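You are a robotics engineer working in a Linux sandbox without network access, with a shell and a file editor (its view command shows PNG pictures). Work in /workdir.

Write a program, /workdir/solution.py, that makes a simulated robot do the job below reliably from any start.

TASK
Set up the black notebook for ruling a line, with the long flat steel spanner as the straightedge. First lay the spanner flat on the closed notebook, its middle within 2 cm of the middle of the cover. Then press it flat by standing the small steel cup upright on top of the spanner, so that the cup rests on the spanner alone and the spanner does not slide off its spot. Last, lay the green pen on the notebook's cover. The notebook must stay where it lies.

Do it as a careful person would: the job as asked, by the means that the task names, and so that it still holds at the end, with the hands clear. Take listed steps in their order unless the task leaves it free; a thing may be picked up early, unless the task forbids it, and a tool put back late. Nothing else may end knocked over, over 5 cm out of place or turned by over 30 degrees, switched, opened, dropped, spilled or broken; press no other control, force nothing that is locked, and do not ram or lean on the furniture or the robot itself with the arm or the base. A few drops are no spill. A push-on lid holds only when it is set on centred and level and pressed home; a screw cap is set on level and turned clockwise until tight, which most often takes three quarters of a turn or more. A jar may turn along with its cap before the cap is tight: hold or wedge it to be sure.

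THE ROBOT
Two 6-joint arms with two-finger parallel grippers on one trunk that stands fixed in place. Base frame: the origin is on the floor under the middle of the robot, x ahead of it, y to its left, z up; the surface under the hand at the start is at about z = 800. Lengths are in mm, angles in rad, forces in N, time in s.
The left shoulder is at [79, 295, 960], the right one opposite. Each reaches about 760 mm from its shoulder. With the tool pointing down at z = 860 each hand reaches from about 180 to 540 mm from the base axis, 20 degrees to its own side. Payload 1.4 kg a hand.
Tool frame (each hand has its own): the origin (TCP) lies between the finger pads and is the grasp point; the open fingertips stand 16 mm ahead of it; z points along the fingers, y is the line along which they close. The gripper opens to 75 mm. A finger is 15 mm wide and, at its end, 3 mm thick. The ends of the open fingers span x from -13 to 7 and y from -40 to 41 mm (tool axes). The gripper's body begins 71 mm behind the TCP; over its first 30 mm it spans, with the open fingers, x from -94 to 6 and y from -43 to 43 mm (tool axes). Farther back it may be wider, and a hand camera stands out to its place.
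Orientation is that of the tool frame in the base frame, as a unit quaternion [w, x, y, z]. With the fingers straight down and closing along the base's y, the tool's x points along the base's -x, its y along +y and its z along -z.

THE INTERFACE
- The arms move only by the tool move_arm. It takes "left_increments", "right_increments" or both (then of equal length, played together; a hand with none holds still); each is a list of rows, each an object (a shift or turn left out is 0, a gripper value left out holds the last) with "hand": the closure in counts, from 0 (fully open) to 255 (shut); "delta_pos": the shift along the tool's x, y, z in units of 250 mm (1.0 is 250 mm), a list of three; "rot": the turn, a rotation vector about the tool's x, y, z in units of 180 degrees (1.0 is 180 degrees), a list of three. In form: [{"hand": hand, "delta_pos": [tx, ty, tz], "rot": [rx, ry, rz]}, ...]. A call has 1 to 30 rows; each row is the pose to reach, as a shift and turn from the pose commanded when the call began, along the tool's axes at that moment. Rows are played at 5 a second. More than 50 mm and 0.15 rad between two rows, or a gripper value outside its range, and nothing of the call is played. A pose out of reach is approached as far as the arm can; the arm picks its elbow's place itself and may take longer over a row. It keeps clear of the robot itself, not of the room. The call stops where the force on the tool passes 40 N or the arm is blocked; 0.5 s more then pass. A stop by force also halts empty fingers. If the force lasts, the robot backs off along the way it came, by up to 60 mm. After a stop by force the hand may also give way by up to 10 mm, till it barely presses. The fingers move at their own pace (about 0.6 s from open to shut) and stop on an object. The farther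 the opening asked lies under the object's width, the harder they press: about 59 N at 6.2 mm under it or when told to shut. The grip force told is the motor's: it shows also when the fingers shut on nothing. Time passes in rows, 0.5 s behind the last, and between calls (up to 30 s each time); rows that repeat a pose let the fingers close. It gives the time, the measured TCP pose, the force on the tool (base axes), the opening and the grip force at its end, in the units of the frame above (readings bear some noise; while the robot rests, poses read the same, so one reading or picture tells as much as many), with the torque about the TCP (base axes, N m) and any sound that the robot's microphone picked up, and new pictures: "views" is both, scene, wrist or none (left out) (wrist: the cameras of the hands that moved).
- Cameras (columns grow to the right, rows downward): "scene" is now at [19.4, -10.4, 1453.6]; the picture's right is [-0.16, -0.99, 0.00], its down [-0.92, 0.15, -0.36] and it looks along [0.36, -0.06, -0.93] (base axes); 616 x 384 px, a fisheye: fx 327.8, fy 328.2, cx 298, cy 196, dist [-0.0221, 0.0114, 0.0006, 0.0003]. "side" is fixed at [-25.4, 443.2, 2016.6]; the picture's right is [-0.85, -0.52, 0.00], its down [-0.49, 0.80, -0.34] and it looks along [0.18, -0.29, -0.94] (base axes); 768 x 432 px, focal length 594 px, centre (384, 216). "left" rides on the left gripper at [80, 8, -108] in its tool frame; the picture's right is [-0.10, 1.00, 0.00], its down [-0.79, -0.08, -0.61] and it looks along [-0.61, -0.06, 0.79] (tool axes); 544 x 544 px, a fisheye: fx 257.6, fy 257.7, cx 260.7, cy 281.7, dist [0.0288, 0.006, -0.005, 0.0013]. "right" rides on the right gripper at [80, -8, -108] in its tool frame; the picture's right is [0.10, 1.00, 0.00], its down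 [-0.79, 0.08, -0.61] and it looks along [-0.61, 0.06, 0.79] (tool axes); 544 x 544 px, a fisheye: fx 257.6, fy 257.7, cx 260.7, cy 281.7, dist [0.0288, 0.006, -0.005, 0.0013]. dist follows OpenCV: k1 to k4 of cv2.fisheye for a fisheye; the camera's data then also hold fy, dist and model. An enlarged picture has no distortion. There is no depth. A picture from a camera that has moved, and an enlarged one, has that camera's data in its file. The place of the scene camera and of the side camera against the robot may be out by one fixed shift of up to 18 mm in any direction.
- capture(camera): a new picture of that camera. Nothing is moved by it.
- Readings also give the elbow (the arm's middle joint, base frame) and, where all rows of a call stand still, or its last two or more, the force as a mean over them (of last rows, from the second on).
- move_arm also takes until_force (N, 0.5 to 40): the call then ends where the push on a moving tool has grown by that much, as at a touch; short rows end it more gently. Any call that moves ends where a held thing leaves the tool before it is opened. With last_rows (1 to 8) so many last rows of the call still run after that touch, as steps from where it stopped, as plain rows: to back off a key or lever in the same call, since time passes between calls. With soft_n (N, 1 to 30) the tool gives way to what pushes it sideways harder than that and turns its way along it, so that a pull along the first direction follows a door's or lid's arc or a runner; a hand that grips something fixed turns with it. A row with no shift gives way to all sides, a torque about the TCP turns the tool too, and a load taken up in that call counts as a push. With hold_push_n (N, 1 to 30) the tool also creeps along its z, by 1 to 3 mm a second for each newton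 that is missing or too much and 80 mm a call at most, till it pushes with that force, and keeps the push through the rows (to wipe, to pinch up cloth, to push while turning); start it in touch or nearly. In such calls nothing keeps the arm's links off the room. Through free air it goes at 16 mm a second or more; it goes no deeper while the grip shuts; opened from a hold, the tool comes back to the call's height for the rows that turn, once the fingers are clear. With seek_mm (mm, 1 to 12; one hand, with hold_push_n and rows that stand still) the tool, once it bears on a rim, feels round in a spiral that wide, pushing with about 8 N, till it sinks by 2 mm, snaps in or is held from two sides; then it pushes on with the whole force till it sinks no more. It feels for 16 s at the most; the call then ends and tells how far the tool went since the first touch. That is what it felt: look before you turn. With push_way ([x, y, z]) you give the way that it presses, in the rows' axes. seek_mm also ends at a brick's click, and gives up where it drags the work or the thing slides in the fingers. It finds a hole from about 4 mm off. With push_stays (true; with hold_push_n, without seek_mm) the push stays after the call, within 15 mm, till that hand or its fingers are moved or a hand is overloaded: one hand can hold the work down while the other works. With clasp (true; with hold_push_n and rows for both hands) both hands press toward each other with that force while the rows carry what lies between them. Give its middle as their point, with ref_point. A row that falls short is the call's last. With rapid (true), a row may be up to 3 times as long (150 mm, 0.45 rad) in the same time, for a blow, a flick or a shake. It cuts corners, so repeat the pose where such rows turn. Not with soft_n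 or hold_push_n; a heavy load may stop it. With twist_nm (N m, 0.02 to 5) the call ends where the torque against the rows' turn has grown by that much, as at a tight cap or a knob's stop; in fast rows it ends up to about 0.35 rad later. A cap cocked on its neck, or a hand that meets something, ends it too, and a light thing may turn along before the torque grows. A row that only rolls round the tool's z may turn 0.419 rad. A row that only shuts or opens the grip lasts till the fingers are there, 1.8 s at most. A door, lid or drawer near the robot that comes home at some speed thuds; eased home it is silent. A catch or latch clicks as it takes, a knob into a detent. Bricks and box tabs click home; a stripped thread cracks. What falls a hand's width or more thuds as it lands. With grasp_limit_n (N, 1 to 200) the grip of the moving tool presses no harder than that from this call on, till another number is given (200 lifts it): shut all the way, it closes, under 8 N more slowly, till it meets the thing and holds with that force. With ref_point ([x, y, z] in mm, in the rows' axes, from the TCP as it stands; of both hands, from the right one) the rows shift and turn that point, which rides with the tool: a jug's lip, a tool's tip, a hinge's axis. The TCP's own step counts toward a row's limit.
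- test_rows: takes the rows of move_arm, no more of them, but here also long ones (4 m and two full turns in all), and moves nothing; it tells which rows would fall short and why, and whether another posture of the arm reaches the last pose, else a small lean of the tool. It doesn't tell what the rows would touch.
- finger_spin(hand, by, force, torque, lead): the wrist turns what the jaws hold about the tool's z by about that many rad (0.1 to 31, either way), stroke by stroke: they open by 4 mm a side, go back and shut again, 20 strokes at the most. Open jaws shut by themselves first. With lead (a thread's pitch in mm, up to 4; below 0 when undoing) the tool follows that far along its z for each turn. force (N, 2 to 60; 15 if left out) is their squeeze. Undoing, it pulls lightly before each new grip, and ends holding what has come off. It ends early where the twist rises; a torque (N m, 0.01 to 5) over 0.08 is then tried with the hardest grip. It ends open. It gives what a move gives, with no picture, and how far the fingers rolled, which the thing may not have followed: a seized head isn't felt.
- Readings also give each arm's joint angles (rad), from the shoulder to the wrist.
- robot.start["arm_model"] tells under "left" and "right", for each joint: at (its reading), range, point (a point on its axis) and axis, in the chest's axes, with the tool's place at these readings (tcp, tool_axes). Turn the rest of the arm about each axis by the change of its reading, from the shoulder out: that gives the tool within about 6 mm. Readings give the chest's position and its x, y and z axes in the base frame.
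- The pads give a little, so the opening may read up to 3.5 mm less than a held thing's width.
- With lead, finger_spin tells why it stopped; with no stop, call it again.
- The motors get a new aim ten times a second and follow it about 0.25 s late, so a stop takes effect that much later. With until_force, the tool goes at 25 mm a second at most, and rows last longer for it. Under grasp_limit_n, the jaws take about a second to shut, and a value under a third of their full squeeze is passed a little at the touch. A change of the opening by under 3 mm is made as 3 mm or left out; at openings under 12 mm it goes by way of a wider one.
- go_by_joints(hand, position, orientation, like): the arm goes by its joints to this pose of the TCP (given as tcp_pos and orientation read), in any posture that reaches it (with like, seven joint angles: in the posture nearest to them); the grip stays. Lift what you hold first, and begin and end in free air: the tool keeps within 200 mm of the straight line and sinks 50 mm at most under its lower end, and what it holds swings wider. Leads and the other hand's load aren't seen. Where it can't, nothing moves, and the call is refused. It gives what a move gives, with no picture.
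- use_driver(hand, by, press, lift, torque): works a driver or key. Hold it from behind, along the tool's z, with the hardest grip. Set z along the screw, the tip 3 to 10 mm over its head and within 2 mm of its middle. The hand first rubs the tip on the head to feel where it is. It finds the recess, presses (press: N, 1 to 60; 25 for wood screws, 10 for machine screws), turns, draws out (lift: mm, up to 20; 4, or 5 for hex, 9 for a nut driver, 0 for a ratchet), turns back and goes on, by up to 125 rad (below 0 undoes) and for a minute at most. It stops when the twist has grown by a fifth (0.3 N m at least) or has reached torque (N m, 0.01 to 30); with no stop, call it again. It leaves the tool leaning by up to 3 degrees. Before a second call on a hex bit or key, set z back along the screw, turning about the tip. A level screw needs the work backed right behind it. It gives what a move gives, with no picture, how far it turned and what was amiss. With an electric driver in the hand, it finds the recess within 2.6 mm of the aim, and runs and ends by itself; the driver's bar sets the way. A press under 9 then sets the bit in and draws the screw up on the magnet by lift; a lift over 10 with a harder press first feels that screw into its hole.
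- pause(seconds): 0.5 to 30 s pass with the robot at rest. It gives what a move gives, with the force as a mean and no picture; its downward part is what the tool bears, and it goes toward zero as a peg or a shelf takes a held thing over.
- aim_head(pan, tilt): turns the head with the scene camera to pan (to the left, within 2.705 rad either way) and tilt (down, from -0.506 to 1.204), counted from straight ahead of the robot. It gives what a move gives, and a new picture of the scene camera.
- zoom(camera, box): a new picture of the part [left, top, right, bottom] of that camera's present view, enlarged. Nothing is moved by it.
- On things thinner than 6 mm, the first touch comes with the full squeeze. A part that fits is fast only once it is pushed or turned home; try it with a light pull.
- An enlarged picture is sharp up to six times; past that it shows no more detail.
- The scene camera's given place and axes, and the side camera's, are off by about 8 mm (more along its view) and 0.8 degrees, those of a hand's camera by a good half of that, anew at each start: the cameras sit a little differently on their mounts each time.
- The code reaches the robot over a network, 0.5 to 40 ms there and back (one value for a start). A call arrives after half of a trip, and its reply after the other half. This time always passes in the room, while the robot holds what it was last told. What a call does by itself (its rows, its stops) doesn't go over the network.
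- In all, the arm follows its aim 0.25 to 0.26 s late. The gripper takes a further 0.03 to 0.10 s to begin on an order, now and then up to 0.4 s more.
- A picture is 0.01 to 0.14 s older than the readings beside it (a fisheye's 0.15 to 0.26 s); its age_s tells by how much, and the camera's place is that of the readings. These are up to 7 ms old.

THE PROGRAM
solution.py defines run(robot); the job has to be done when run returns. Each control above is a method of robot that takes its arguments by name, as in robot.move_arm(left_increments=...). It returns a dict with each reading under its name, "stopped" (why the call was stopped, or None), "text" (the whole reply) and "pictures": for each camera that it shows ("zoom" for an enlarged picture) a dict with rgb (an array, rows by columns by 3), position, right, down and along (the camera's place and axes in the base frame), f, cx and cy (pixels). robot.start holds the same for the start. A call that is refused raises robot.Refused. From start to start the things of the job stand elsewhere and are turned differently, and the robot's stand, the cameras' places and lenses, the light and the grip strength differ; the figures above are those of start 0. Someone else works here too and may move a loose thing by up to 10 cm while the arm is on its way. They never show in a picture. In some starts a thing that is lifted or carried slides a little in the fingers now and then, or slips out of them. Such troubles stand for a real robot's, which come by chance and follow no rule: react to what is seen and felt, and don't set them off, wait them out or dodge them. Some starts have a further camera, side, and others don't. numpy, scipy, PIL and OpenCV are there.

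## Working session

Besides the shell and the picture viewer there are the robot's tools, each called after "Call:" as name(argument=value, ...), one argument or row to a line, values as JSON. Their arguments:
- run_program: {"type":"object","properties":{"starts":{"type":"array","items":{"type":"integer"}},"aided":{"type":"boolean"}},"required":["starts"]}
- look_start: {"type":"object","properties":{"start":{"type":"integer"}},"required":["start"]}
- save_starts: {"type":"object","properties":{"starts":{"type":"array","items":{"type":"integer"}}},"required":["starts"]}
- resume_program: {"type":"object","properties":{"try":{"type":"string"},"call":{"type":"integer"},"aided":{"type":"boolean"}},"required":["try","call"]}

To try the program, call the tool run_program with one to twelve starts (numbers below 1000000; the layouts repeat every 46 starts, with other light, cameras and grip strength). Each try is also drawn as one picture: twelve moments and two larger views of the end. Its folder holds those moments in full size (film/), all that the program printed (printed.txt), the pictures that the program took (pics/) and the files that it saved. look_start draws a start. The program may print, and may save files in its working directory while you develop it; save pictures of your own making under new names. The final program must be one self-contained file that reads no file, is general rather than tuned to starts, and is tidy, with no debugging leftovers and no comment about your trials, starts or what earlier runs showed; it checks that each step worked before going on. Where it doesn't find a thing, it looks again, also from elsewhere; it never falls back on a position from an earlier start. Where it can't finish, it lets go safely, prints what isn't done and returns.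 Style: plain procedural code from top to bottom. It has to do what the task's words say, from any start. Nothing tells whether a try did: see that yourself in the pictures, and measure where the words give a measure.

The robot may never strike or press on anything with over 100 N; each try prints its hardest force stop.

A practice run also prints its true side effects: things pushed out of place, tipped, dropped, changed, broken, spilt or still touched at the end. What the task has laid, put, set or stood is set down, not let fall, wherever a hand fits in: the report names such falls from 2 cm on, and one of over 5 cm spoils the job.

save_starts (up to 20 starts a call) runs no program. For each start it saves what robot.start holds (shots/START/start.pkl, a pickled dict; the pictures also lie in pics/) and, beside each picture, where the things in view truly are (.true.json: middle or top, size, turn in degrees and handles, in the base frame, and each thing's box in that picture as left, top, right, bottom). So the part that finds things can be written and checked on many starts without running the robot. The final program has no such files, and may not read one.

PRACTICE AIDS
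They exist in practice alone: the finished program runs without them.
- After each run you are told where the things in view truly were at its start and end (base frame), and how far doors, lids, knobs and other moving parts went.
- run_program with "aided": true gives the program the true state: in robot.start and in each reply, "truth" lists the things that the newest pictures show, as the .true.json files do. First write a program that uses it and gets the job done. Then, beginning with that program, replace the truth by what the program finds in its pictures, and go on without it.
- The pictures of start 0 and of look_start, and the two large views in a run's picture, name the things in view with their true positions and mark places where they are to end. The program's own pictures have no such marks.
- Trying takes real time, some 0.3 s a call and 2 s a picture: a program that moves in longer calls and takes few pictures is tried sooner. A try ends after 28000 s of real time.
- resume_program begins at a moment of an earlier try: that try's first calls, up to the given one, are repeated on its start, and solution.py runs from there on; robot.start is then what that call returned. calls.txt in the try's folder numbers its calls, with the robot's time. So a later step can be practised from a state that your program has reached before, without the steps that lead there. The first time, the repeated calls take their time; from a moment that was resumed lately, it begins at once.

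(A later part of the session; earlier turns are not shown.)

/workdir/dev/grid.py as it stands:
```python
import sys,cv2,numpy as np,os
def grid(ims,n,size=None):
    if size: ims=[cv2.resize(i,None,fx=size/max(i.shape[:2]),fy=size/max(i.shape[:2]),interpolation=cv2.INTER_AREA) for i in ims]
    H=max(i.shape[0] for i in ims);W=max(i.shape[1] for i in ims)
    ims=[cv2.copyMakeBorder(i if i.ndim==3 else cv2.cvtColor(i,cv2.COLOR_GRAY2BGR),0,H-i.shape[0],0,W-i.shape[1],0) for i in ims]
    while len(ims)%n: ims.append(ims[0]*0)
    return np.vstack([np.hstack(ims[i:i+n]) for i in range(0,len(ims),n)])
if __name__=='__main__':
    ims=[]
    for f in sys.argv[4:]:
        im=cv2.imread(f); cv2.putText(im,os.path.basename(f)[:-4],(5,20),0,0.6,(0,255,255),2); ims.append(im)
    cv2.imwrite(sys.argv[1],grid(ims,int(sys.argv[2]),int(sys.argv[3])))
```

```bash
cd /workdir; sed -n 420,780p dev/main.py
```

```text
def camera_link(world, view, pose):
    """How each error in the state displaces a thing at this pose, as the view shows it."""
    link = np.zeros((6, len(world["error"])))
    camera = view["camera"]
    if camera == "head":
        link[:, SLOT[camera]] = -lever(pose[:3, 3] - view["pose"][:3, 3])
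    else:
        tool, slope = forward(world["model"][camera], read_angles(world, camera))
        link[:, SLOT[camera]] = -np.tile(lever(pose[:3, 3] - tool[:3, 3]) @ slope, 2)
    return link


def placed_view(world, view):
    """The view with its camera where the filter now takes it to be."""
    camera = view["camera"]
    if camera == "head":
        return dict(view, pose=nudge(view["pose"], world["error"][SLOT[camera]]))
    return dict(view, pose=tool_pose(world, camera) @ world["mount"][camera])


def seen_from(world, name, other):
    return np.linalg.inv(world["pose"][other]) @ world["pose"][name]


def resting(world, name, pose):
    """The pose put level on whatever is under it, and the spread of such a guess."""
    level, play = TABLE, np.array([0.7, 0.01, 0.01])
    if name != "notebook" and "notebook" in world["pose"]:
        place = np.linalg.solve(world["pose"]["notebook"], pose[:, 3])
        beyond = (abs(place[:2]) - COVER).max()
        if beyond < 0:
            level += REST["notebook"]
            level += REST["spanner"] + SHANK_TOP if name == "cup" else 0
        if beyond < 0.7 * RADIUS[name]:
            play = np.array([2.5, 0.1, 0.1] if name == "cup" else [2.0, 0.04, 0.04])
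    yaw = 0.0 if name == "cup" else yaw_of(pose)
    return frame([*pose[:2, 3], level + REST[name]], yaw), np.r_[30, 30, play, 0.3]


def expect(world, name, pose):
    world["pose"][name], spread = resting(world, name, pose)
    restart(world, SLOT[name], spread)


def body_points(name, pose):
    """Points that span a thing."""
    if name == "cup":
        return carried(pose, np.r_[arc([0, 0, 0], 23)[::4], arc([0, 0, 40], 24)[::4]])
    half = {"notebook": (80, 105), "spanner": (87, 11), "pen": (71, 6)}[name]
    x, y = (np.linspace(-size, size, 2 + int(size / 5)) for size in half)
    return carried(pose, np.stack(np.meshgrid(x, y, [-REST[name], TOP[name]]), -1).reshape(-1, 3))


def uncovered(world, view, name):
    """The view, placed, without the things that may hide this one."""
    bodies = [body_points(other, pose) for other, pose in world["pose"].items()
              if name != "cup" and other not in (name, "notebook")]
    if view["camera"] in world["held"]:
        held, grip = world["held"][view["camera"]]
        bodies.append(body_points(held, tool_pose(world, view["camera"]) @ grip))
    return blanked(placed_view(world, view), bodies)


def fit_from(world, view, name, seed):
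    """Fit a thing from this seed, free to lie anywhere near it. Also gives its resting pose."""
    centre, spread = resting(world, name, seed)
    ray = seed[:3, 3] - view["pose"][:3, 3]
    centre[:2, 3] += ray[:2] * (centre[2, 3] - seed[2, 3]) / ray[2]
    link = camera_link(world, view, centre)
    cov = 4 * link @ world["cov"] @ link.T + np.diag(spread ** 2)
    return *polish(view, OUTLINE[name], seed, centre, cov, COARSE), centre


def thing_link(world, view, name, pose):
    """How the state displaces a thing in a view, its own error included, and that spread."""
    link = camera_link(world, view, pose)
    link[:, SLOT[name]] = np.eye(6)
    return link, link @ world["cov"] @ link.T


def has_moved(world, view, name, fit):
    change = gap(world["pose"][name], fit[0])
    return change @ np.linalg.solve(thing_link(world, view, name, fit[0])[1] + fit[1], change) > 25


def take_in(world, view, name, fit):
    """Bring a fit into the filter. A thing that is not where it was is entered anew."""
    if has_moved(world, view, name, fit):
        expect(world, name, fit[3])
    link, cov = thing_link(world, view, name, fit[0])
    pose, fit_cov, _ = polish(view, OUTLINE[name], fit[0], world["pose"][name], cov, FINE)
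    gain = world["cov"] @ link.T @ np.linalg.inv(cov)
    world["error"] += gain @ gap(world["pose"][name], pose)
    world["cov"] -= gain @ (cov - fit_cov) @ gain.T
    for thing in world["pose"]:
        world["pose"][thing] = nudge(world["pose"][thing], world["error"][SLOT[thing]])
        world["error"][SLOT[thing]] = 0


def sight(world, view, name, reach, least):
    """Find a thing up to `reach` from where it is thought to be. True if a fit scores `least`.

    A fit that says that the thing has moved must be the better for it, most of all for the
    notebook, of which a hand sees little.
    """
    def score(fit):
        doubt = 0.15 if name == "notebook" and view["camera"] != "head" else 0.04
        return (fit[2] - doubt * has_moved(world, view, name, fit)
                - 0.001 * np.linalg.norm(gap(guess, fit[0])[:2]))

    view, guess = uncovered(world, view, name), world["pose"][name]
    cov = thing_link(world, view, name, guess)[1]
    fits = [(*polish(view, OUTLINE[name], guess, guess, cov, COARSE[2:]), guess),
            fit_from(world, view, name, guess)]
    area = np.r_[guess[:2, 3] - reach, guess[:2, 3] + reach]
    for shift in (0, 13, -13, 26, -26, 39) if reach else ():
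        if shift and max(map(score, fits)) >= SURE or abs(shift) > 14 + 2 * np.sqrt(cov[2, 2]):
            break
        seeds = likely_places(view, name, guess[2, 3] + shift, area, 2)
        seeds += [seed @ frame([0, 0, 0], np.pi) for seed in seeds if name != "cup"]
        fits += [fit_from(world, view, name, seed) for seed in seeds]
    best = max(fits, key=score)
    if score(best) < least:
        return False
    take_in(world, view, name, best)
    return True


def find_mount(world, hand, picture):
    """Fit the fingers' outline to learn how the camera truly sits on the hand."""
    view = make_view(picture)
    view["pose"] = np.linalg.inv(read_pose(world, hand)) @ view["pose"]
    edges = finger_outline(opening_of(world, hand))
    root = lever(-view["pose"][:3, 3]) * [7, 7, 7, 0.006, 0.006, 0.006]
    starts = np.mgrid[-8:9:4, -8:9:4, -18:19:6].reshape(3, -1).T @ view["pose"][:3, :3].T
    fingers, _, share = max((polish(view, lambda eye: edges, frame(start), np.eye(4), root @ root.T,
                                    COARSE[2:]) for start in starts), key=lambda fit: fit[2])
    if share > world["mount_share"].get(hand, -1):
        world["mount"][hand] = np.linalg.inv(fingers) @ view["pose"]
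        world["mount_share"][hand] = share


def hand_view(world, hand, picture):
    """A hand camera's picture in tool axes, without the gripper and the lens's rim."""
    view = dict(make_view(picture), pose=world["mount"][hand], camera=hand)
    rows, columns = np.indices(view["layers"].shape[:2])
    view["layers"][np.hypot(columns - view["centre"][0], rows - view["centre"][1]) > 280] = np.nan
    view["layers"][rows > project(view, np.array([TIP[0], 0, -55]))[1]] = np.nan
    return blanked(view, [finger_corners(opening_of(world, hand), side) for side in (1, -1)])


def new_world(start):
    world = {"reading": start, "error": np.zeros(54), "cov": np.eye(54), "pose": {}, "held": {},
             "done": [], "tried": [], "mount": {}, "mount_share": {}, "looked_at": {},
             "model": {hand: dict(start["arm_model"][hand], chest=np.array(start["chest position"]))
                       for hand in HANDS}}
    restart(world, SLOT["head"], HEAD_ERROR)
    for hand in HANDS:
        restart(world, SLOT[hand], np.r_[JOINT_ERROR, JOINT_PLAY])
        find_mount(world, hand, start["pictures"][hand])
        world["looked_at"][hand] = read_angles(world, hand)
    return world


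def find_grip(world, view):
    """Fit the held thing, which may have slid or swung between the fingers. True if it is there."""
    name, grip = world["held"][view["camera"]]
    root = (lever(grip[:3, 3] - PINCH) @ linalg.block_diag(grip[:3, :3], grip[:3, :3])
            * [6, 1.0, 2.5, 0.02, 0.08, 0.02])
    fits = [polish(view, OUTLINE[name], grip, grip, root @ root.T, COARSE[2:])]
    for slide, sink, swing in np.mgrid[-2:3, -1:1, -2:3:2].reshape(3, -1).T:
        start = nudge(grip, root @ [slide, 0, 2 * sink, 0, swing, 0])
        fits.append(polish(view, OUTLINE[name], start, grip, root @ root.T, COARSE[1:]))
    pose, _, share = max(fits, key=lambda fit: fit[2] + 0.07 * (fit is fits[0]))
    if share >= GRIPPED:
        world["held"][view["camera"]] = name, pose
    return share >= GRIPPED


# ---------------------------------------------------------------- room to move

def cells_of(points):
    return np.rint((points[..., :2] - WORK_AREA[:2]) / CELL).astype(np.int32)


def value_at(grid, points):
    cells = np.clip(cells_of(points), 0, np.array(grid.shape) - 1)
    return grid[cells[..., 0], cells[..., 1]]


def map_table(world, view):
    """Mark where the table is bare, and where something stands that is no part of the job."""
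    view = placed_view(world, view)
    pixels = project(view, level_grid(WORK_AREA, TABLE))
    flat = cv2.GaussianBlur(sample(view, pixels), (0, 0), 1.0)
    rough = ~(np.sqrt(np.square(np.gradient(flat, axis=(0, 1))).sum(axis=(0, 3))) < 0.045)
    bodies = [body_points(name, pose) for name, pose in world["pose"].items()]
    known = np.isnan(sample(blanked(view, bodies, 5), pixels)[..., 0]) & np.isfinite(flat[..., 0])
    patches, _ = ndimage.label(~ndimage.binary_dilation(rough | known, iterations=2))
    smooth = (np.bincount(patches.ravel())[patches] > 2500) & (patches > 0)
    beside = patches[ndimage.binary_dilation(known, iterations=6) & smooth]
    front = np.argmax((patches == np.bincount(beside, minlength=1).argmax()).sum(axis=1) > 40)
    world["bare"] = smooth
    world["clutter"] = ndimage.binary_opening(
        ~ndimage.binary_dilation(smooth | known, iterations=2), iterations=4, border_value=1)
    world["bare"][:front], world["clutter"][:front + 15] = False, False


def height_map(world, without=None):
    heights = np.where(world["clutter"], TABLE + CLUTTER_HEIGHT, TABLE)
    for name, pose in world["pose"].items():
        if name != without:
            hull = cv2.convexHull(cells_of(body_points(name, pose))[:, ::-1].copy())
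            top = cv2.fillConvexPoly(np.zeros_like(heights), hull, pose[2, 3] + TOP[name])
            heights = np.maximum(heights, top)
    return ndimage.maximum_filter(heights, 7)


def hand_points(world, hand, opening):
    """Points on the fingers, the gripper's body and the camera, in tool axes."""
    body = np.mgrid[-94:7:20, -43:44:21.5, -71:-70].reshape(3, -1).T
    camera = world["mount"][hand][:3, 3] + np.mgrid[-20:21:20, -20:21:20, 15:16].reshape(3, -1).T
    return np.r_[finger_corners(opening, 1), finger_corners(opening, -1), body, camera]


def headroom(heights, points):
    return (points[..., 2] - value_at(heights, points)).min()


def height_doubt(world, hand, pose):
    slope = np.tile(forward(world["model"][hand], motor_angles(world, hand, pose)[0])[1][2], 2)
    return np.sqrt(slope @ world["cov"][SLOT[hand], SLOT[hand]] @ slope)


# ---------------------------------------------------------------- planning

def hand_on(name, seat, lean):
    """The tool's pose when it holds a thing that lies at `seat`, heading along the seat's x."""
    axes = turn([0, -lean, 0]) @ np.diag([-1.0, 1.0, -1.0])
    place = -axes @ PINCH
    place[2] = TIP_HEIGHT[name] - REST[name] - (axes @ TIP)[2]
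    return frame(seat[:3, 3], yaw_of(seat)) @ frame(place, axes=axes)


def grasp_seats(name):
    """The ways to take a thing, in its own frame."""
    return [frame([0, 0, 0], yaw) for yaw in np.arange(0, 2 * np.pi, np.pi / (9 if name == "cup" else 1))]


def home_seats(world, name):
    """The seats for a thing, in the frame of the thing that it goes on.

    The spanner lies a little off the middle, away from the arms, to leave the hand room for the pen.
    """
    if name == "cup":
        return [frame([0, 0, SHANK_TOP], yaw) for yaw in (0, np.pi)]
    if name == "spanner":
        shoulder = np.r_[world["model"]["left"]["point"][0], 1]
        spots = [(-5 * np.sign(np.linalg.solve(world["pose"]["notebook"], shoulder)[0]), 0)]
    else:
        taken = seen_from(world, "spanner", "notebook")[0, 3] - MIDDLE[0]
        spots = [(across, along) for across in (-53, 53) for along in (-25, 25)
                 if abs(across - taken) > 51]
    return [frame([*MIDDLE + spot, REST[name]], yaw)
            for spot in spots for yaw in (np.pi / 2, -np.pi / 2)]


def seat_cost(world, hand, name, heights, seat, lean):
    """How awkward a seat is for a hand; infinite if it is out of reach."""
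    pose = hand_on(name, seat, lean)
    margin = min(motor_angles(world, hand, raised(pose, height))[1] for height in (0, 60))
    if margin < 0.06:
        return np.inf
    points = carried(pose, hand_points(world, hand, RELEASE[name]))
    room = headroom(heights, points[points[:, 2] > TABLE + 25])
    return max(0, 0.35 - margin) + np.clip((6 - room) / 20, 0, 1)


def cheapest_move(world, hand, name, heights, sources, targets):
    """The least awkward way for one hand between two sets of seats: cost, lean, source, target."""
    best = (np.inf, 0, 0, 0)
    for lean in np.arange(0.15, MOST_LEAN[name] + 0.01, 0.1):
        if lean < best[0]:
            costs = [[seat_cost(world, hand, name, heights, seat, lean) for seat in seats]
                     for seats in (sources, targets)]
            repeats = world["tried"].count((name, hand, lean))
            cost = lean + sum(map(min, costs)) + 0.07 * repeats ** 2
            best = min(best, (cost, lean, *map(np.argmin, costs)))
    return best


def free_seats(world, name, count):
    """Seats on the bare table that are handy for both arms, the handiest first."""
    room = ndimage.distance_transform_edt(np.pad(world["bare"], 1))[1:-1, 1:-1] * CELL
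    ranked = []
    for x, y, yaw in np.mgrid[240:560:20, -200:160:20, -1.2:1.3:0.4].reshape(3, -1).T:
        seat = frame([x, y, TABLE + REST[name]], yaw)
        ends = value_at(room, carried(seat, np.outer(np.linspace(-1, 1, 9), [RADIUS[name], 0, 0])))
        clear = min(ends.min(), ends[4] - 12)
        if clear > 16:
            reach = max(np.linalg.norm(seat[:2, 3] - model["point"][0][:2])
                        for model in world["model"].values())
            ranked.append((max(reach, 460) + 25 * abs(yaw) - 3 * min(clear, 45), x, y, yaw))
    return [frame([x, y, TABLE + REST[name]], yaw) for _, x, y, yaw in sorted(ranked)[:count]]


def plan_move(world, name, aside=False):
    """The next move of a thing: to its home, or to a free spot where the other hand can take it.

    Gives the hand, its lean, the seat at the thing, and the seat to go to with the thing under it.
    """
    heights = height_map(world, without=name)
    grasps = grasp_seats(name)
    sources = [world["pose"][name] @ seat for seat in grasps]
    base, homes = GOES_ON[name], home_seats(world, name)
    targets = [world["pose"][base] @ seat for seat in homes]
    plans = []
    for hand in () if aside else HANDS:
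        cost, lean, source, target = cheapest_move(world, hand, name, heights, sources, targets)
        plans.append((cost, hand, lean, grasps[source], homes[target], base))
    for spot in free_seats(world, name, 40):
        if plans and min(plan[0] for plan in plans) < 1.0:
            break
        for hand, other in (HANDS, HANDS[::-1]):
            onward = 0 if aside else cheapest_move(world, other, name, heights, [spot], targets)[0]
            if onward < np.inf:
                cost, lean, source, _ = cheapest_move(world, hand, name, heights, sources, [spot])
                plans.append((0.5 + max(cost, onward), hand, lean, grasps[source], spot, None))
    cost, *plan = min(plans, key=lambda plan: plan[0], default=[np.inf])
    if cost == np.inf:
        raise RuntimeError(f"no hand can take the {name} where it has to go")
    return plan


# ---------------------------------------------------------------- moving

def play(robot, world, hand, poses, opening=None, **options):
    """One call that leads the tool through these poses, given as they would read."""
    now, rows = read_pose(world, hand), []
    for pose in poses:
        step = np.linalg.solve(now, pose)
        rows.append({"delta_pos": (step[:3, 3] / 250).tolist(),
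                     "rot": (turn_vector(step[:3, :3]) / np.pi).tolist()})
        if opening is not None:
            rows[-1]["hand"] = round(255 * (1 - opening / 75))
    reply = world["reading"] = robot.move_arm(**{hand + "_increments": rows}, **options)
    if hand in world["held"] and opening_of(world, hand) < WIDTH[world["held"][hand][0]] - 6:
        raise RuntimeError(f"the {world['held'].pop(hand)[0]} slipped out of the fingers")
    if reply["stopped"]:
        raise RuntimeError(f"the {hand} arm was stopped: {reply['stopped']}")
    return reply


def set_fingers(robot, world, hand, opening, **options):
    play(robot, world, hand, [read_pose(world, hand)] * 2, opening, **options)


def way_between(world, hand, start, end, pace):
    """Poses along a straight line, turning the way that keeps the wrist inside its range."""
    bearings = [bearing_from_base(world["model"][hand], pose) for pose in (start, end)]
    spin = np.diff([bearing + wrap(yaw_of(pose) - bearing)
```

```bash
cd /workdir; sed -n 780,1080p dev/main.py; cat dev/tail.py; cat dev/tr.sh dev/summ.py dev/show.py
```

```text
    spin = np.diff([bearing + wrap(yaw_of(pose) - bearing)
                    for bearing, pose in zip(bearings, (start, end))])[0]
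    lean = turn_vector(turn([0, 0, -spin]) @ end[:3, :3] @ start[:3, :3].T)
    shift = end[:3, 3] - start[:3, 3]
    count = 1 + int(max(np.linalg.norm(shift) / pace,
                        np.hypot(spin, np.linalg.norm(lean)) / (pace / 300)))
    return [frame(start[:3, 3] + part * shift, part * spin, turn(part * lean) @ start[:3, :3])
            for part in np.arange(1, count + 1) / count]


def go(robot, world, hand, goal, tolerance=5.0):
    """Take the tool straight to a true pose, making up for what friction leaves."""
    end = np.linalg.solve(correction(world, hand, motor_angles(world, hand, goal)[0]), goal)
    for _ in range(4):
        way = way_between(world, hand, read_pose(world, hand), end, 20 if hand in world["held"] else 32)
        for first in range(0, len(way), 24):
            play(robot, world, hand, way[first:first + 24])
        miss = gap(read_pose(world, hand), end)
        if np.linalg.norm(miss * [1, 1, 0.6, 100, 100, 100]) < tolerance:
            break


def travel(robot, world, hand, goal, tolerance=5.0):
    """Go to a pose, no higher on the way than is needed to clear what stands there."""
    start = tool_pose(world, hand)
    if np.linalg.norm(gap(start, goal)[:2]) > 15:
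        points = hand_points(world, hand, opening_of(world, hand))
        if hand in world["held"]:
            points = np.r_[points, body_points(*world["held"][hand])]
        heights = height_map(world)
        level = 15 + 2 * height_doubt(world, hand, goal) + max(
            pose[2, 3] - headroom(heights, carried(pose, points))
            for pose in way_between(world, hand, start, goal, 10))
        for pose in (start, goal):
            if pose[2, 3] < level - 4:
                go(robot, world, hand, raised(pose, level - pose[2, 3]), 6)
    go(robot, world, hand, goal, tolerance)


def lower(robot, world, hand, goal, floor):
    """Sink in small steps, steering for `goal`, to `floor` above it. True if a touch came first.

    A touch shows as the tool lagging ever more behind its steps; that push is taken off again.
    Friction also makes it lag, so the higher the tool still is, the more lag or force is asked for.
    """
    lag = 0.0
    for _ in range(60):
        before = tool_pose(world, hand)
        height = before[2, 3] - goal[2, 3]
        if height < floor + 1.5:
            return False
        near = height < 8 and lag > 1.5
        step = gap(before, goal) * (0 if near else 0.7)
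        step[2] = -3.0
        shift_tool(robot, world, hand, step)
        lag = max(0, lag + 2.6 - (before[2, 3] - tool_pose(world, hand)[2, 3]))
        if lag > np.clip(4 + 3 * height, 4, 24) or lag > 3 and upward_force(world, hand) > 8:
            ease = lag + 3 if hand in world["held"] else lag / 2
            shift_tool(robot, world, hand, np.r_[0, 0, ease, 0, 0, 0])
            return True
    raise RuntimeError(f"the {hand} arm does not come down")


def shift_tool(robot, world, hand, change):
    tool = tool_pose(world, hand)
    change = np.clip(change, -LONGEST_STEP, LONGEST_STEP)
    play(robot, world, hand, [read_pose(world, hand) @ np.linalg.solve(tool, nudge(tool, change))])


def rise(robot, world, hand, pose, height):
    """Go straight up from a pose, slowly at first so that the fingers keep their line."""
    for _ in range(12):
        step = gap(tool_pose(world, hand), pose)
        if step[2] < -14:
            break
        shift_tool(robot, world, hand, np.r_[0.7 * step[:2], 6, 0.7 * step[3:]])
    go(robot, world, hand, raised(pose, height))


def park(robot, world, hand):
    """Take a hand out to its side, clear of the work and of the head camera's view."""
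    goal = frame([250, 480 * SIDE[hand], 1000], 0.3 * SIDE[hand], np.diag([-1.0, 1.0, -1.0]))
    if np.linalg.norm(gap(tool_pose(world, hand), goal)[:3]) > 60:
        (travel if "clutter" in world else go)(robot, world, hand, goal, 25)


# ---------------------------------------------------------------- looking

def hand_picture(robot, world, hand):
    """A view from a hand at rest. The farther its joints have gone, the less is known of them."""
    picture = play(robot, world, hand, [read_pose(world, hand)], views="wrist")["pictures"][hand]
    if opening_of(world, hand) > 70 and world["mount_share"][hand] < 0.88:
        find_mount(world, hand, picture)
    lasting = slice(SLOT[hand].start, SLOT[hand].start + 6)
    gone = np.linalg.norm(read_angles(world, hand) - world["looked_at"][hand])
    world["cov"][lasting, lasting] += np.eye(6) * 0.008 ** 2 * gone
    world["looked_at"][hand] = read_angles(world, hand)
    restart(world, slice(lasting.stop, SLOT[hand].stop), JOINT_PLAY)
    return hand_view(world, hand, picture)


def look(robot, world, hand, name):
    """Find one thing with a hand's camera, along with what the hand holds and what else is near."""
    view = hand_picture(robot, world, hand)
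    if hand in world["held"] and not find_grip(world, view) and world["held"][hand][0] == "cup":
        raise RuntimeError("the cup is not seen between the fingers")
    if name is not None and not sight(world, view, name, 130, FOUND[name] - 0.1):
        raise RuntimeError(f"the {name} is not seen from the {hand} hand")
    for other, pose in list(world["pose"].items()):
        if other != name and np.linalg.norm(gap(tool_pose(world, hand), pose)[:3]) < 300:
            sight(world, view, other, 0, SURE)


def enlarged(robot, world, points):
    """An enlarged view from the head that takes in these points."""
    pixels = project(placed_view(world, world["head_view"]), points)
    size = np.array(world["head_view"]["layers"].shape[1::-1])
    low = np.clip(pixels.min(axis=0), 0, size - 40)
    box = np.r_[low, np.clip(pixels.max(axis=0), low + 40, size)].astype(int).tolist()
    return dict(make_view(robot.zoom(camera="scene", box=box)["pictures"]["zoom"]), camera="head")


def search(world, view, name, closer_view):
    """Look for a thing where it was last seen, then wherever a view shows something like it."""
    if name in world["pose"]:
        if sight(world, closer_view(world["pose"][name]), name, 40, FOUND[name]):
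            return
    guesses = likely_places(uncovered(world, view, name), name, TABLE + REST[name], WORK_AREA, 3)
    for least in (SURE, FOUND[name]):
        for guess in guesses:
            expect(world, name, guess)
            if sight(world, closer_view(guess), name, 40, least):
                return
    del world["pose"][name]


def survey(robot, world):
    """With the hands parked, find all things from the head; seek the missing ones with the hands."""
    def close_up(pose):
        return enlarged(robot, world, arc(pose[:3, 3], max(RADIUS[name], 70) + 45))

    for hand in HANDS:
        park(robot, world, hand)
    if "head_view" not in world:
        picture = robot.aim_head(pan=0.0, tilt=1.05)["pictures"]["scene"]
        world["head_view"] = dict(make_view(picture), camera="head")
    view = enlarged(robot, world, level_grid(WORK_AREA, TABLE)[::20, ::20].reshape(-1, 3))
    for name in ("notebook", "cup", "spanner", "pen"):
        search(world, view, name, close_up)
    map_table(world, view)
    for hand in HANDS:
        missing = [name for name in THINGS if name not in world["pose"]]
        if missing:
            travel(robot, world, hand, hand_on("pen", frame([400, 120 * SIDE[hand], 950]), 0.3))
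            view = hand_picture(robot, world, hand)
            for name in missing:
                search(world, view, name, lambda pose: view)
            park(robot, world, hand)


# ---------------------------------------------------------------- picking up and setting down

def hover(robot, world, hand, base, goal, height):
    """Hold the tool over goal(), following the thing `base` till it shows in the same place twice."""
    for _ in range(5):
        if motor_angles(world, hand, goal())[1] < -0.05:
            raise RuntimeError(f"the {hand} arm does not reach far enough")
        travel(robot, world, hand, raised(goal(), height), 3)
        look(robot, world, hand, base)
        miss = gap(tool_pose(world, hand), raised(goal(), height))
        if np.linalg.norm(miss * [1, 1, 0.5, 80, 80, 80]) < 6:
            return
    raise RuntimeError(f"the {hand} hand does not come to rest over its goal")


def pick_up(robot, world, hand, name, seat, lean):
    def goal():
        return hand_on(name, world["pose"][name] @ seat, lean)

    planned = goal()
    bearing = bearing_from_base(world["model"][hand], planned)
    set_fingers(robot, world, hand, 75)
    travel(robot, world, hand, frame([-45 * np.cos(bearing), -45 * np.sin(bearing), 125]) @ planned, 10)
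    look(robot, world, hand, name)
    set_fingers(robot, world, hand, OPENING[name])
    hover(robot, world, hand, name, goal, 42 if name == "cup" else 26)
    if np.linalg.norm(gap(planned, goal())[:2]) > 40:
        raise RuntimeError(f"the {name} has been moved")
    lower(robot, world, hand, goal(), 0 if name == "cup" else -15)
    look(robot, world, hand, name)
    miss = goal()[:3, :3].T @ gap(tool_pose(world, hand), goal())[:3]
    if (abs(miss) > [10, 8, 9]).any():
        raise RuntimeError(f"the {name} is not between the fingers")
    set_fingers(robot, world, hand, 0, grasp_limit_n=GRIP_FORCE)
    play(robot, world, hand, [read_pose(world, hand)] * 3)
    if abs(opening_of(world, hand) - WIDTH[name]) > 5.5:
        raise RuntimeError(f"the fingers did not close on the {name}")

    tool, pose = tool_pose(world, hand), world["pose"].pop(name)
    world["taken_from"] = pose @ seat
    grip = np.linalg.solve(tool, pose @ seat if name == "cup" else pose)
    across, up = np.array([0, np.sign(grip[1, 1]), 0]), grip[:3, 2] * [1, 0, 1]
    up /= np.linalg.norm(up)
    world["held"][hand] = name, frame(grip[:3, 3] * [1, 0, 1], axes=np.c_[np.cross(across, up), across, up])
    rise(robot, world, hand, tool, 25)
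    look(robot, world, hand, None)


def set_down(robot, world, hand, seat, base):
    """Set the held thing on a seat, given in the frame of the thing `base`, or on the table."""
    name = world["held"][hand][0]

    def goal():
        place, grip = world["pose"].get(base, np.eye(4)) @ seat, world["held"][hand][1]
        return frame(place[:3, 3], yaw_of(place) + np.pi * (grip[1, 1] < 0)) @ np.linalg.inv(grip)

    hover(robot, world, hand, base, goal, 26 + (0 if base else 2 * height_doubt(world, hand, goal())))
    for _ in range(4):
        for floor in (14, 6, 0) if base == "spanner" else (-30,):
            touched = lower(robot, world, hand, goal(), floor)
            look(robot, world, hand, base)
        pose = tool_pose(world, hand) @ world["held"][hand][1]
        miss = np.linalg.solve(world["pose"].get(base, np.eye(4)) @ seat, pose[:, 3])
        if (touched or base == "spanner") and (abs(miss[:3]) < LEEWAY[base]).all():
            break
        rise(robot, world, hand, tool_pose(world, hand), 26)
    else:
        raise RuntimeError(f"the {name} does not come to rest on its spot")
    release(robot, world, hand)


def release(robot, world, hand):
    name, grip = world["held"].pop(hand)
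    tool = tool_pose(world, hand)
    set_fingers(robot, world, hand, opening_of(world, hand) + 7)
    set_fingers(robot, world, hand, RELEASE[name])
    expect(world, name, tool @ grip)
    rise(robot, world, hand, tool, 55)


def get_clear(robot, world, hand):
    """After a mishap: put back what the hand holds, open it and lift it off the work."""
    try:
        if hand in world["held"]:
            set_down(robot, world, hand, world["taken_from"], None)
    except (RuntimeError, robot.Refused) as trouble:
        print(trouble)
    try:
        if hand in world["held"]:
            lower(robot, world, hand, frame([0, 0, -150]) @ tool_pose(world, hand), 0)
            release(robot, world, hand)
        elif tool_pose(world, hand)[2, 3] < TABLE + 90:
            set_fingers(robot, world, hand, min(75, max(opening_of(world, hand) + 14, 30)))
            rise(robot, world, hand, tool_pose(world, hand), 55)
    except (RuntimeError, robot.Refused) as trouble:
        print(trouble)


# ---------------------------------------------------------------- the job

def in_place(world, name):
    base = GOES_ON[name]
    if name not in world["pose"] or base not in world["pose"]:
        return False
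    pose = seen_from(world, name, base)
    tilt = np.arccos(min(world["pose"][name][2, 2], 1))
    if name == "cup":
        return abs(pose[0, 3]) < 35 and abs(pose[1, 3]) < 7 and tilt < 0.1
    ends = carried(pose, np.outer([-1, 1], [RADIUS[name] - 10, 0, 0]))[:, :2]
    return (abs(ends) < COVER).all() and (name == "pen" or np.linalg.norm(pose[:2, 3] - MIDDLE) < 14)


def run(robot):
    world = new_world(robot.start)
    for attempt in range(ATTEMPTS + 1):
        try:
            survey(robot, world)
            while not all(in_place(world, name) for name in world["done"]):
                print(f"the {world['done'].pop()} has to be done again")
            if len(world["done"]) == len(STEPS) or attempt == ATTEMPTS:
                break
            name = STEPS[len(world["done"])]
            if name not in world["pose"] or "notebook" not in world["pose"]:
                raise RuntimeError(f"the {name} or the notebook is not found")
            in_the_way = name == "spanner" and in_place(world, "cup")
            name = "cup" if in_the_way else name
            hand, lean, grasp, seat, base = plan_move(world, name, aside=in_the_way)
            world["tried"].append((name, hand, lean))
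            pick_up(robot, world, hand, name, grasp, lean)
            set_down(robot, world, hand, seat, base)
            if base:
                world["done"].append(name)
        except (RuntimeError, robot.Refused) as trouble:
            print(trouble)
            for hand in HANDS:
                get_clear(robot, world, hand)
    left_over = STEPS[len(world["done"]):]
    print("Not put in place: " + ", ".join(left_over) if left_over else "The job is done.")


# ================================================================ development only
import pickle as _pk, sys as _sys, traceback as _tb
_NM={'notebook':'log book','spanner':'spanner','cup':'steel sample cup','pen':'pen'}
_OFF={'notebook':[-3.5,0,-4.5],'cup':[0,0,20.],'spanner':[0,1.3,0],'pen':[0,0,0]}
_G={'n':0,'world':None,'log':[],'truth':{},'depth':0,'shots':[]}
_out=open('trace.txt','w')
np.set_printoptions(suppress=True,linewidth=200,precision=1)
def _p(*a): print('  '*_G['depth']+'#%d'%_G['n'],*a,file=_out,flush=True)
_D=np.array([1,1,1,57.3,57.3,57.3])
class _R:
    def __init__(s,r): s.r=r; s.start=r.start; s.Refused=r.Refused
    def __getattr__(s,k):
        def f(**a):
            r=getattr(s.r,k)(**a); _G['n']+=1
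            if r.get('truth'): _G['truth']={t['name']:t for t in r['truth']}
            if r.get('pictures'): _G['rgb']=list(r['pictures'].values())[-1]['rgb']; _G['pics']=_G.get('pics',0)+1
            if r.get('stopped') or r.get('sound') or 'heard' in r.get('text','') or 'sound' in r.get('text',''): _p('!!',r.get('stopped'),[l for l in r['text'].split('\n') if not l.startswith(('left_','right_','chest','head'))])
            return r
        return f
def _wrap(name,before=None,after=None):
    f=globals()[name]
    def g(*a,**k):
        if before: _p(name,before(*a,**k))
        _G['depth']+=bool(before)
        try: r=f(*a,**k)
        except RuntimeError as e:
            if not getattr(e,'told',0): _p('RAISE',e); e.told=1
            raise
        finally: _G['depth']-=bool(before)
        if after:
            t=after(r,*a,**k)
            if t: _p(name,'->',t)
        return r
    globals()[name]=g
def _shot(view,name,pose,tag):
    e=posed_outline(view,OUTLINE[name],pose); _,_,st,seen=nearest_edges(view,e,2)
    _G['shots'].append(((_G['n'],_G.get('pics',0)),tag,project(view,e[:,:3]).astype(np.float32),np.where(seen,st,-1).astype(np.float32)))
def _terr(w,n):
    t=_G['truth'].get(_NM[n])
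    if not t or n not in w['pose']: return ''
    p=w['pose'][n]
    return 'err%s truth%s yaw %s tilt %s'%(carried(p,np.array(_OFF[n]))-t['centre'],t['centre'],t.get('yaw'),t.get('tilt'))
def _take(r,w,v,n,fit):
    _G['share']=fit[2]; _shot(v,n,fit[0],'%s %.2f'%(n,fit[2]))
def _sight(r,w,v,n,reach,least):
    if not r and reach: _shot(uncovered(w,v,n),n,w['pose'][n],n+' MISS')
    if r or reach: return '%s %s %s %s %s'%(v['camera'],n,'%.2f'%_G['share'] if r else 'MISS',gap(np.eye(4),w['pose'][n]@frame([0,0,0],-yaw_of(w['pose'][n])))[:5]*_D[:5],_terr(w,n))
def _grip(r,w,v):
    n,g=w['held'][v['camera']]; sh=polish(v,OUTLINE[n],g,g,np.eye(6)*1e-9,(2,))[2]; _shot(v,n,g,'grip %.2f'%sh)
    t=_G['truth'].get(_NM[n]); P=tool_pose(w,v['camera'])@g
    return '%s %.2f pos%s up%s w %.1f %s'%(r,sh,g[:3,3],g[:3,2]*57.3,opening_of(w,v['camera']),'err%s truth%s tilt %s'%(carried(P,np.array(_OFF[n]))-t['centre'],t['centre'],t.get('tilt')) if t else '')
def _st(w,h,goal): return 'miss%s F%s t=%s'%(gap(goal,tool_pose(w,h))*_D,np.array(w['reading'][h+'_wrist_force']),w['reading']['time'])
_wrap('take_in',after=_take); _wrap('sight',after=_sight); _wrap('find_grip',after=_grip)
_wrap('find_mount',after=lambda r,w,h,p:'%s %.2f %s'%(h,w['mount_share'][h],w['mount'][h][:3,3]))
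_wrap('survey',lambda r,w:'t=%s'%w['reading']['time'])
_wrap('plan_move',after=lambda r,w,n,aside=False:'%s %s lean %.2f grasp yaw %.2f seat %s %.2f on %s'%(n,r[0],r[1],yaw_of(w['pose'][n]@r[2]),r[3][:3,3],yaw_of(r[3]),r[4]))
_wrap('pick_up',lambda r,w,h,n,*a:n); _wrap('set_down',lambda r,w,h,s,b:b); _wrap('release',lambda r,w,h:h); _wrap('get_clear',lambda r,w,h:h)
_wrap('go',after=lambda res,r,w,h,g,*a:'%s %s %s'%(h,g[:3,3],_st(w,h,g)))
_wrap('lower',after=lambda res,r,w,h,g,fl:'%s floor %s %s'%(res,fl,_st(w,h,g)))
_wrap('shift_tool',after=lambda res,r,w,h,c:'. %s at %s F%s'%(c[:3],tool_pose(w,h)[:3,3],np.array(w['reading'][h+'_wrist_force'])))
_wrap('set_fingers',after=lambda res,r,w,h,o,**k:'%.0f: %s %sN'%(o,opening_of(w,h),w['reading'][h+'_finger_force']))
_wrap('in_place',after=lambda res,w,n:'%s %s %s'%(n,res,n in w['pose'] and GOES_ON[n] in w['pose'] and seen_from(w,n,GOES_ON[n])[:3,3]))
_wrap('look',after=lambda res,r,w,h,n:h in w['held'] and n and 'held rel %s'%((np.linalg.inv(w['pose'][n])@tool_pose(w,h)@w['held'][h][1])[:3,2:].T*[[57.3],[1]]).ravel())
_run=run
def run(robot):
    try: _run(_R(robot))
    finally:
        _pk.dump(_G['shots'],open('shots.pkl','wb')); _p('END pictures',_G.get('pics'))
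#!/bin/bash
# tr.sh RUN from to [pattern-to-drop]
awk -v a=$2 -v b=$3 '{match($0,/#[0-9]+/); n=substr($0,RSTART+1,RLENGTH-1)+0; if(n>=a&&n<=b) print}' /workdir/runs/$1/trace.txt | grep -v "${4:-shift_tool\| go ->}" | sed 's/^ *//; s/  */ /g; s/\[ /[/g; s/\.0\([],]\)/\1/g' | cut -c1-170
import sys,glob,re
for d in sorted(glob.glob('/workdir/runs/%s_*'%sys.argv[1]),key=lambda d:int(d.split('start')[1])):
    try: T=open(d+'/trace.txt').read().split('\n')
    except Exception: print(d,'no trace'); continue
    ev=[]
    for l in T:
        l=l.strip()
        m=re.match(r'#(\d+) (plan_move|RAISE|!!|END|in_place) ?(.*)',l)
        if not m: continue
        n,k,r=m.groups()
        if k=='plan_move':
            w=r.split(); ev.append('\n   %s:%s/%s %s>%s'%(n,w[1],w[2][0],w[4],w[-1][:4]))
        elif k=='RAISE': ev.append('[%s %s]'%(n,r[:60]))
        elif k=='!!' and 'left the tool' not in r: ev.append('(%s %s)'%(n,r[:90] if not r.startswith('None') else re.findall(r"'[^']*(?:sound|heard)[^']*'",r)))
        elif k=='END': ev.append('END '+n)
    last=[re.sub(r'.*in_place -> ','',l) for l in T if 'in_place' in l][-3:]
    print(d.split('/')[-1],*ev,'\n  ',*last,'|',open(d+'/printed.txt').read().strip().split('\n')[-1][:150])
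import sys,pickle,glob,cv2,numpy as np
sys.path.insert(0,'/workdir/dev')
from grid import grid
d=glob.glob('/workdir/runs/*'+sys.argv[1])[-1] if not sys.argv[1].startswith('/') else sys.argv[1]
S=pickle.load(open(d+'/shots.pkl','rb')); ims=[]
for n in map(int,sys.argv[2:]):
    F=sorted((f for f in glob.glob(d+'/pics/*.png') if int(f.split('/')[-1].split('_')[0])>0),key=lambda f:int(f.split('/')[-1].split('_')[0])); f=F[[m[1] for m,*_ in S if m[0]==n][0]-1]; im=cv2.imread(f); im=(255*(im/255.)**.7).astype(np.uint8)
    k=1.3; im=cv2.resize(im,None,fx=k,fy=k,interpolation=cv2.INTER_CUBIC); y=20
    for m,tag,uv,st in S:
        if m[0]==n:
            for p,s in zip((uv+.5)*k-.5,st):
                if abs(p).max()<9999: cv2.circle(im,(int(round(p[0])),int(round(p[1]))),1,(255,128,0) if s<0 else (0,255,255) if s>3.5 else (0,0,255),-1)
            cv2.putText(im,'%d %s'%(n,tag),(5,y),0,.55,(0,255,255),1); y+=18
    ims.append(im if 'zoom' in f else im[:520])
cv2.imwrite('/workdir/dev/g.png',grid(ims,min(len(ims),3) if len(ims)!=4 else 2))
```

```bash
cd /workdir/dev; python summ.py 012; cat ../runs/012_start3/printed.txt; ls ../runs/012_start3 ../runs/012_start3/film
```

```text
012_start3 
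   10:spanner/l 0.35>note 
   66:cup/l 0.35>span 
   116:cup/l 0.65>span [125 the cup is not seen from the left hand] 
   147:cup/l 0.65>span [156 the cup is not seen from the left hand] 
   176:cup/l 0.55>span [193 the cup has been moved] 
   215:cup/l 0.45>span [245 the cup is not between the fingers] 
   269:cup/l 0.25>span [272 the cup is not seen from the left hand] 
   288:cup/l 0.35>span [312 the cup is not between the fingers] 
   336:cup/l 0.25>span [363 the left hand does not come to rest over its goal] 
   392:cup/l 0.45>span [417 the cup is not between the fingers] 
   440:cup/l 0.55>span [452 the cup has been moved] 
   473:cup/l 0.35>span [501 the cup is not between the fingers] 
   524:cup/l 0.25>span [547 the fingers did not close on the cup] 
   577:cup/l 0.55>span [586 the cup has been moved] 
   609:cup/l 0.15>span [620 the cup is not seen from the left hand] 
   643:cup/l 0.15>span [646 the cup is not seen from the left hand] 
   662:cup/l 0.45>span [688 the fingers did not close on the cup] 
   710:cup/l 0.15>span [719 the cup is not seen from the left hand] 
   744:cup/l 0.65>span [773 the fingers did not close on the cup] 
   796:cup/l 0.25>span [814 the left arm does not reach far enough] END 846 
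   spanner True [-10.3  -0.2   3.6] spanner True [-10.3  -0.2   3.6] spanner True [-10.3  -0.2   3.6] | Not put in place: cup, pen
012_start7 
   8:spanner/l 0.35>note [15 the left arm does not reach far enough] 
   33:spanner/r 0.15>None 
   100:spanner/l 0.15>note 
   167:cup/l 0.15>span 
   214:cup/l 0.15>span 
   274:pen/r 0.15>None 
   337:pen/l 0.25>note END 442 
   spanner True [-8.5 -1.   4.2] cup True [ 0.4 -0.3  1.6] pen True [ 51.2 -25.1   4.8] | The job is done.
012_start13 
   8:spanner/l 0.15>note [36 the spanner slipped out of the fingers] 
   48:spanner/l 0.15>note 
   109:cup/l 0.25>span [119 the cup has been moved] 
   130:cup/l 0.15>span 
   195:pen/r 0.15>None 
   261:pen/l 0.15>note END 327 
   spanner True [-8.7  0.2  3.7] cup True [1.5 0.6 2.6] pen True [50.5 29.1  5.1] | The job is done.
012_start15 
   8:spanner/l 0.35>note 
   71:cup/l 0.45>span 
   134:pen/r 0.15>None 
   201:pen/l 0.15>note 
   290:pen/l 0.15>note END 355 
   spanner True [-6.   0.5  3. ] cup True [-1.6 -0.5  2.4] pen True [52.  20.8  5.3] | The job is done.
012_start16 
   8:spanner/l 0.15>note [19 the spanner has been moved] 
   35:spanner/l 0.35>note 
   99:cup/l 0.15>span [133 the cup slipped out of the fingers] 
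   146:cup/l 0.15>span 
   214:pen/r 0.35>note 
   287:pen/r 0.35>note END 351 
   spanner True [-10.5  -1.2   3.1] cup True [ 0.5 -0.1  3.5] pen True [51.3 34.6  5. ] | The job is done.
012_start20 
   9:spanner/l 0.15>note [53 the spanner slipped out of the fingers] 
   66:spanner/l 0.25>note 
   123:cup/l 0.35>span 
   179:pen/r 0.15>None 
   250:pen/l 0.15>note END 313 
   spanner True [ 1.2 -0.9  4.4] cup True [1.  0.5 1.7] pen True [-55.4 -29.2   4.4] | The job is done.
LET GO of the cup
the cup is not seen from the left hand
the cup is not seen from the left hand
the cup has been moved
the cup is not between the fingers
the cup is not seen from the left hand
the cup is not between the fingers
the left hand does not come to rest over its goal
the cup is not between the fingers
the cup has been moved
the cup is not between the fingers
the fingers did not close on the cup
the cup has been moved
the cup is not seen from the left hand
the cup is not seen from the left hand
the fingers did not close on the cup
the cup is not seen from the left hand
the fingers did not close on the cup
the left arm does not reach far enough
Not put in place: cup, pen
../runs/012_start3:
calls.txt
film
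film.png
pics
printed.txt
shots.pkl
solution.py
trace.txt

../runs/012_start3/film:
00_0s.png
01_22s.png
02_58s.png
03_83s.png
04_145s.png
05_202s.png
06_303s.png
07_394s.png
08_541s.png
09_688s.png
10_986s.png
11_1104s.png
```

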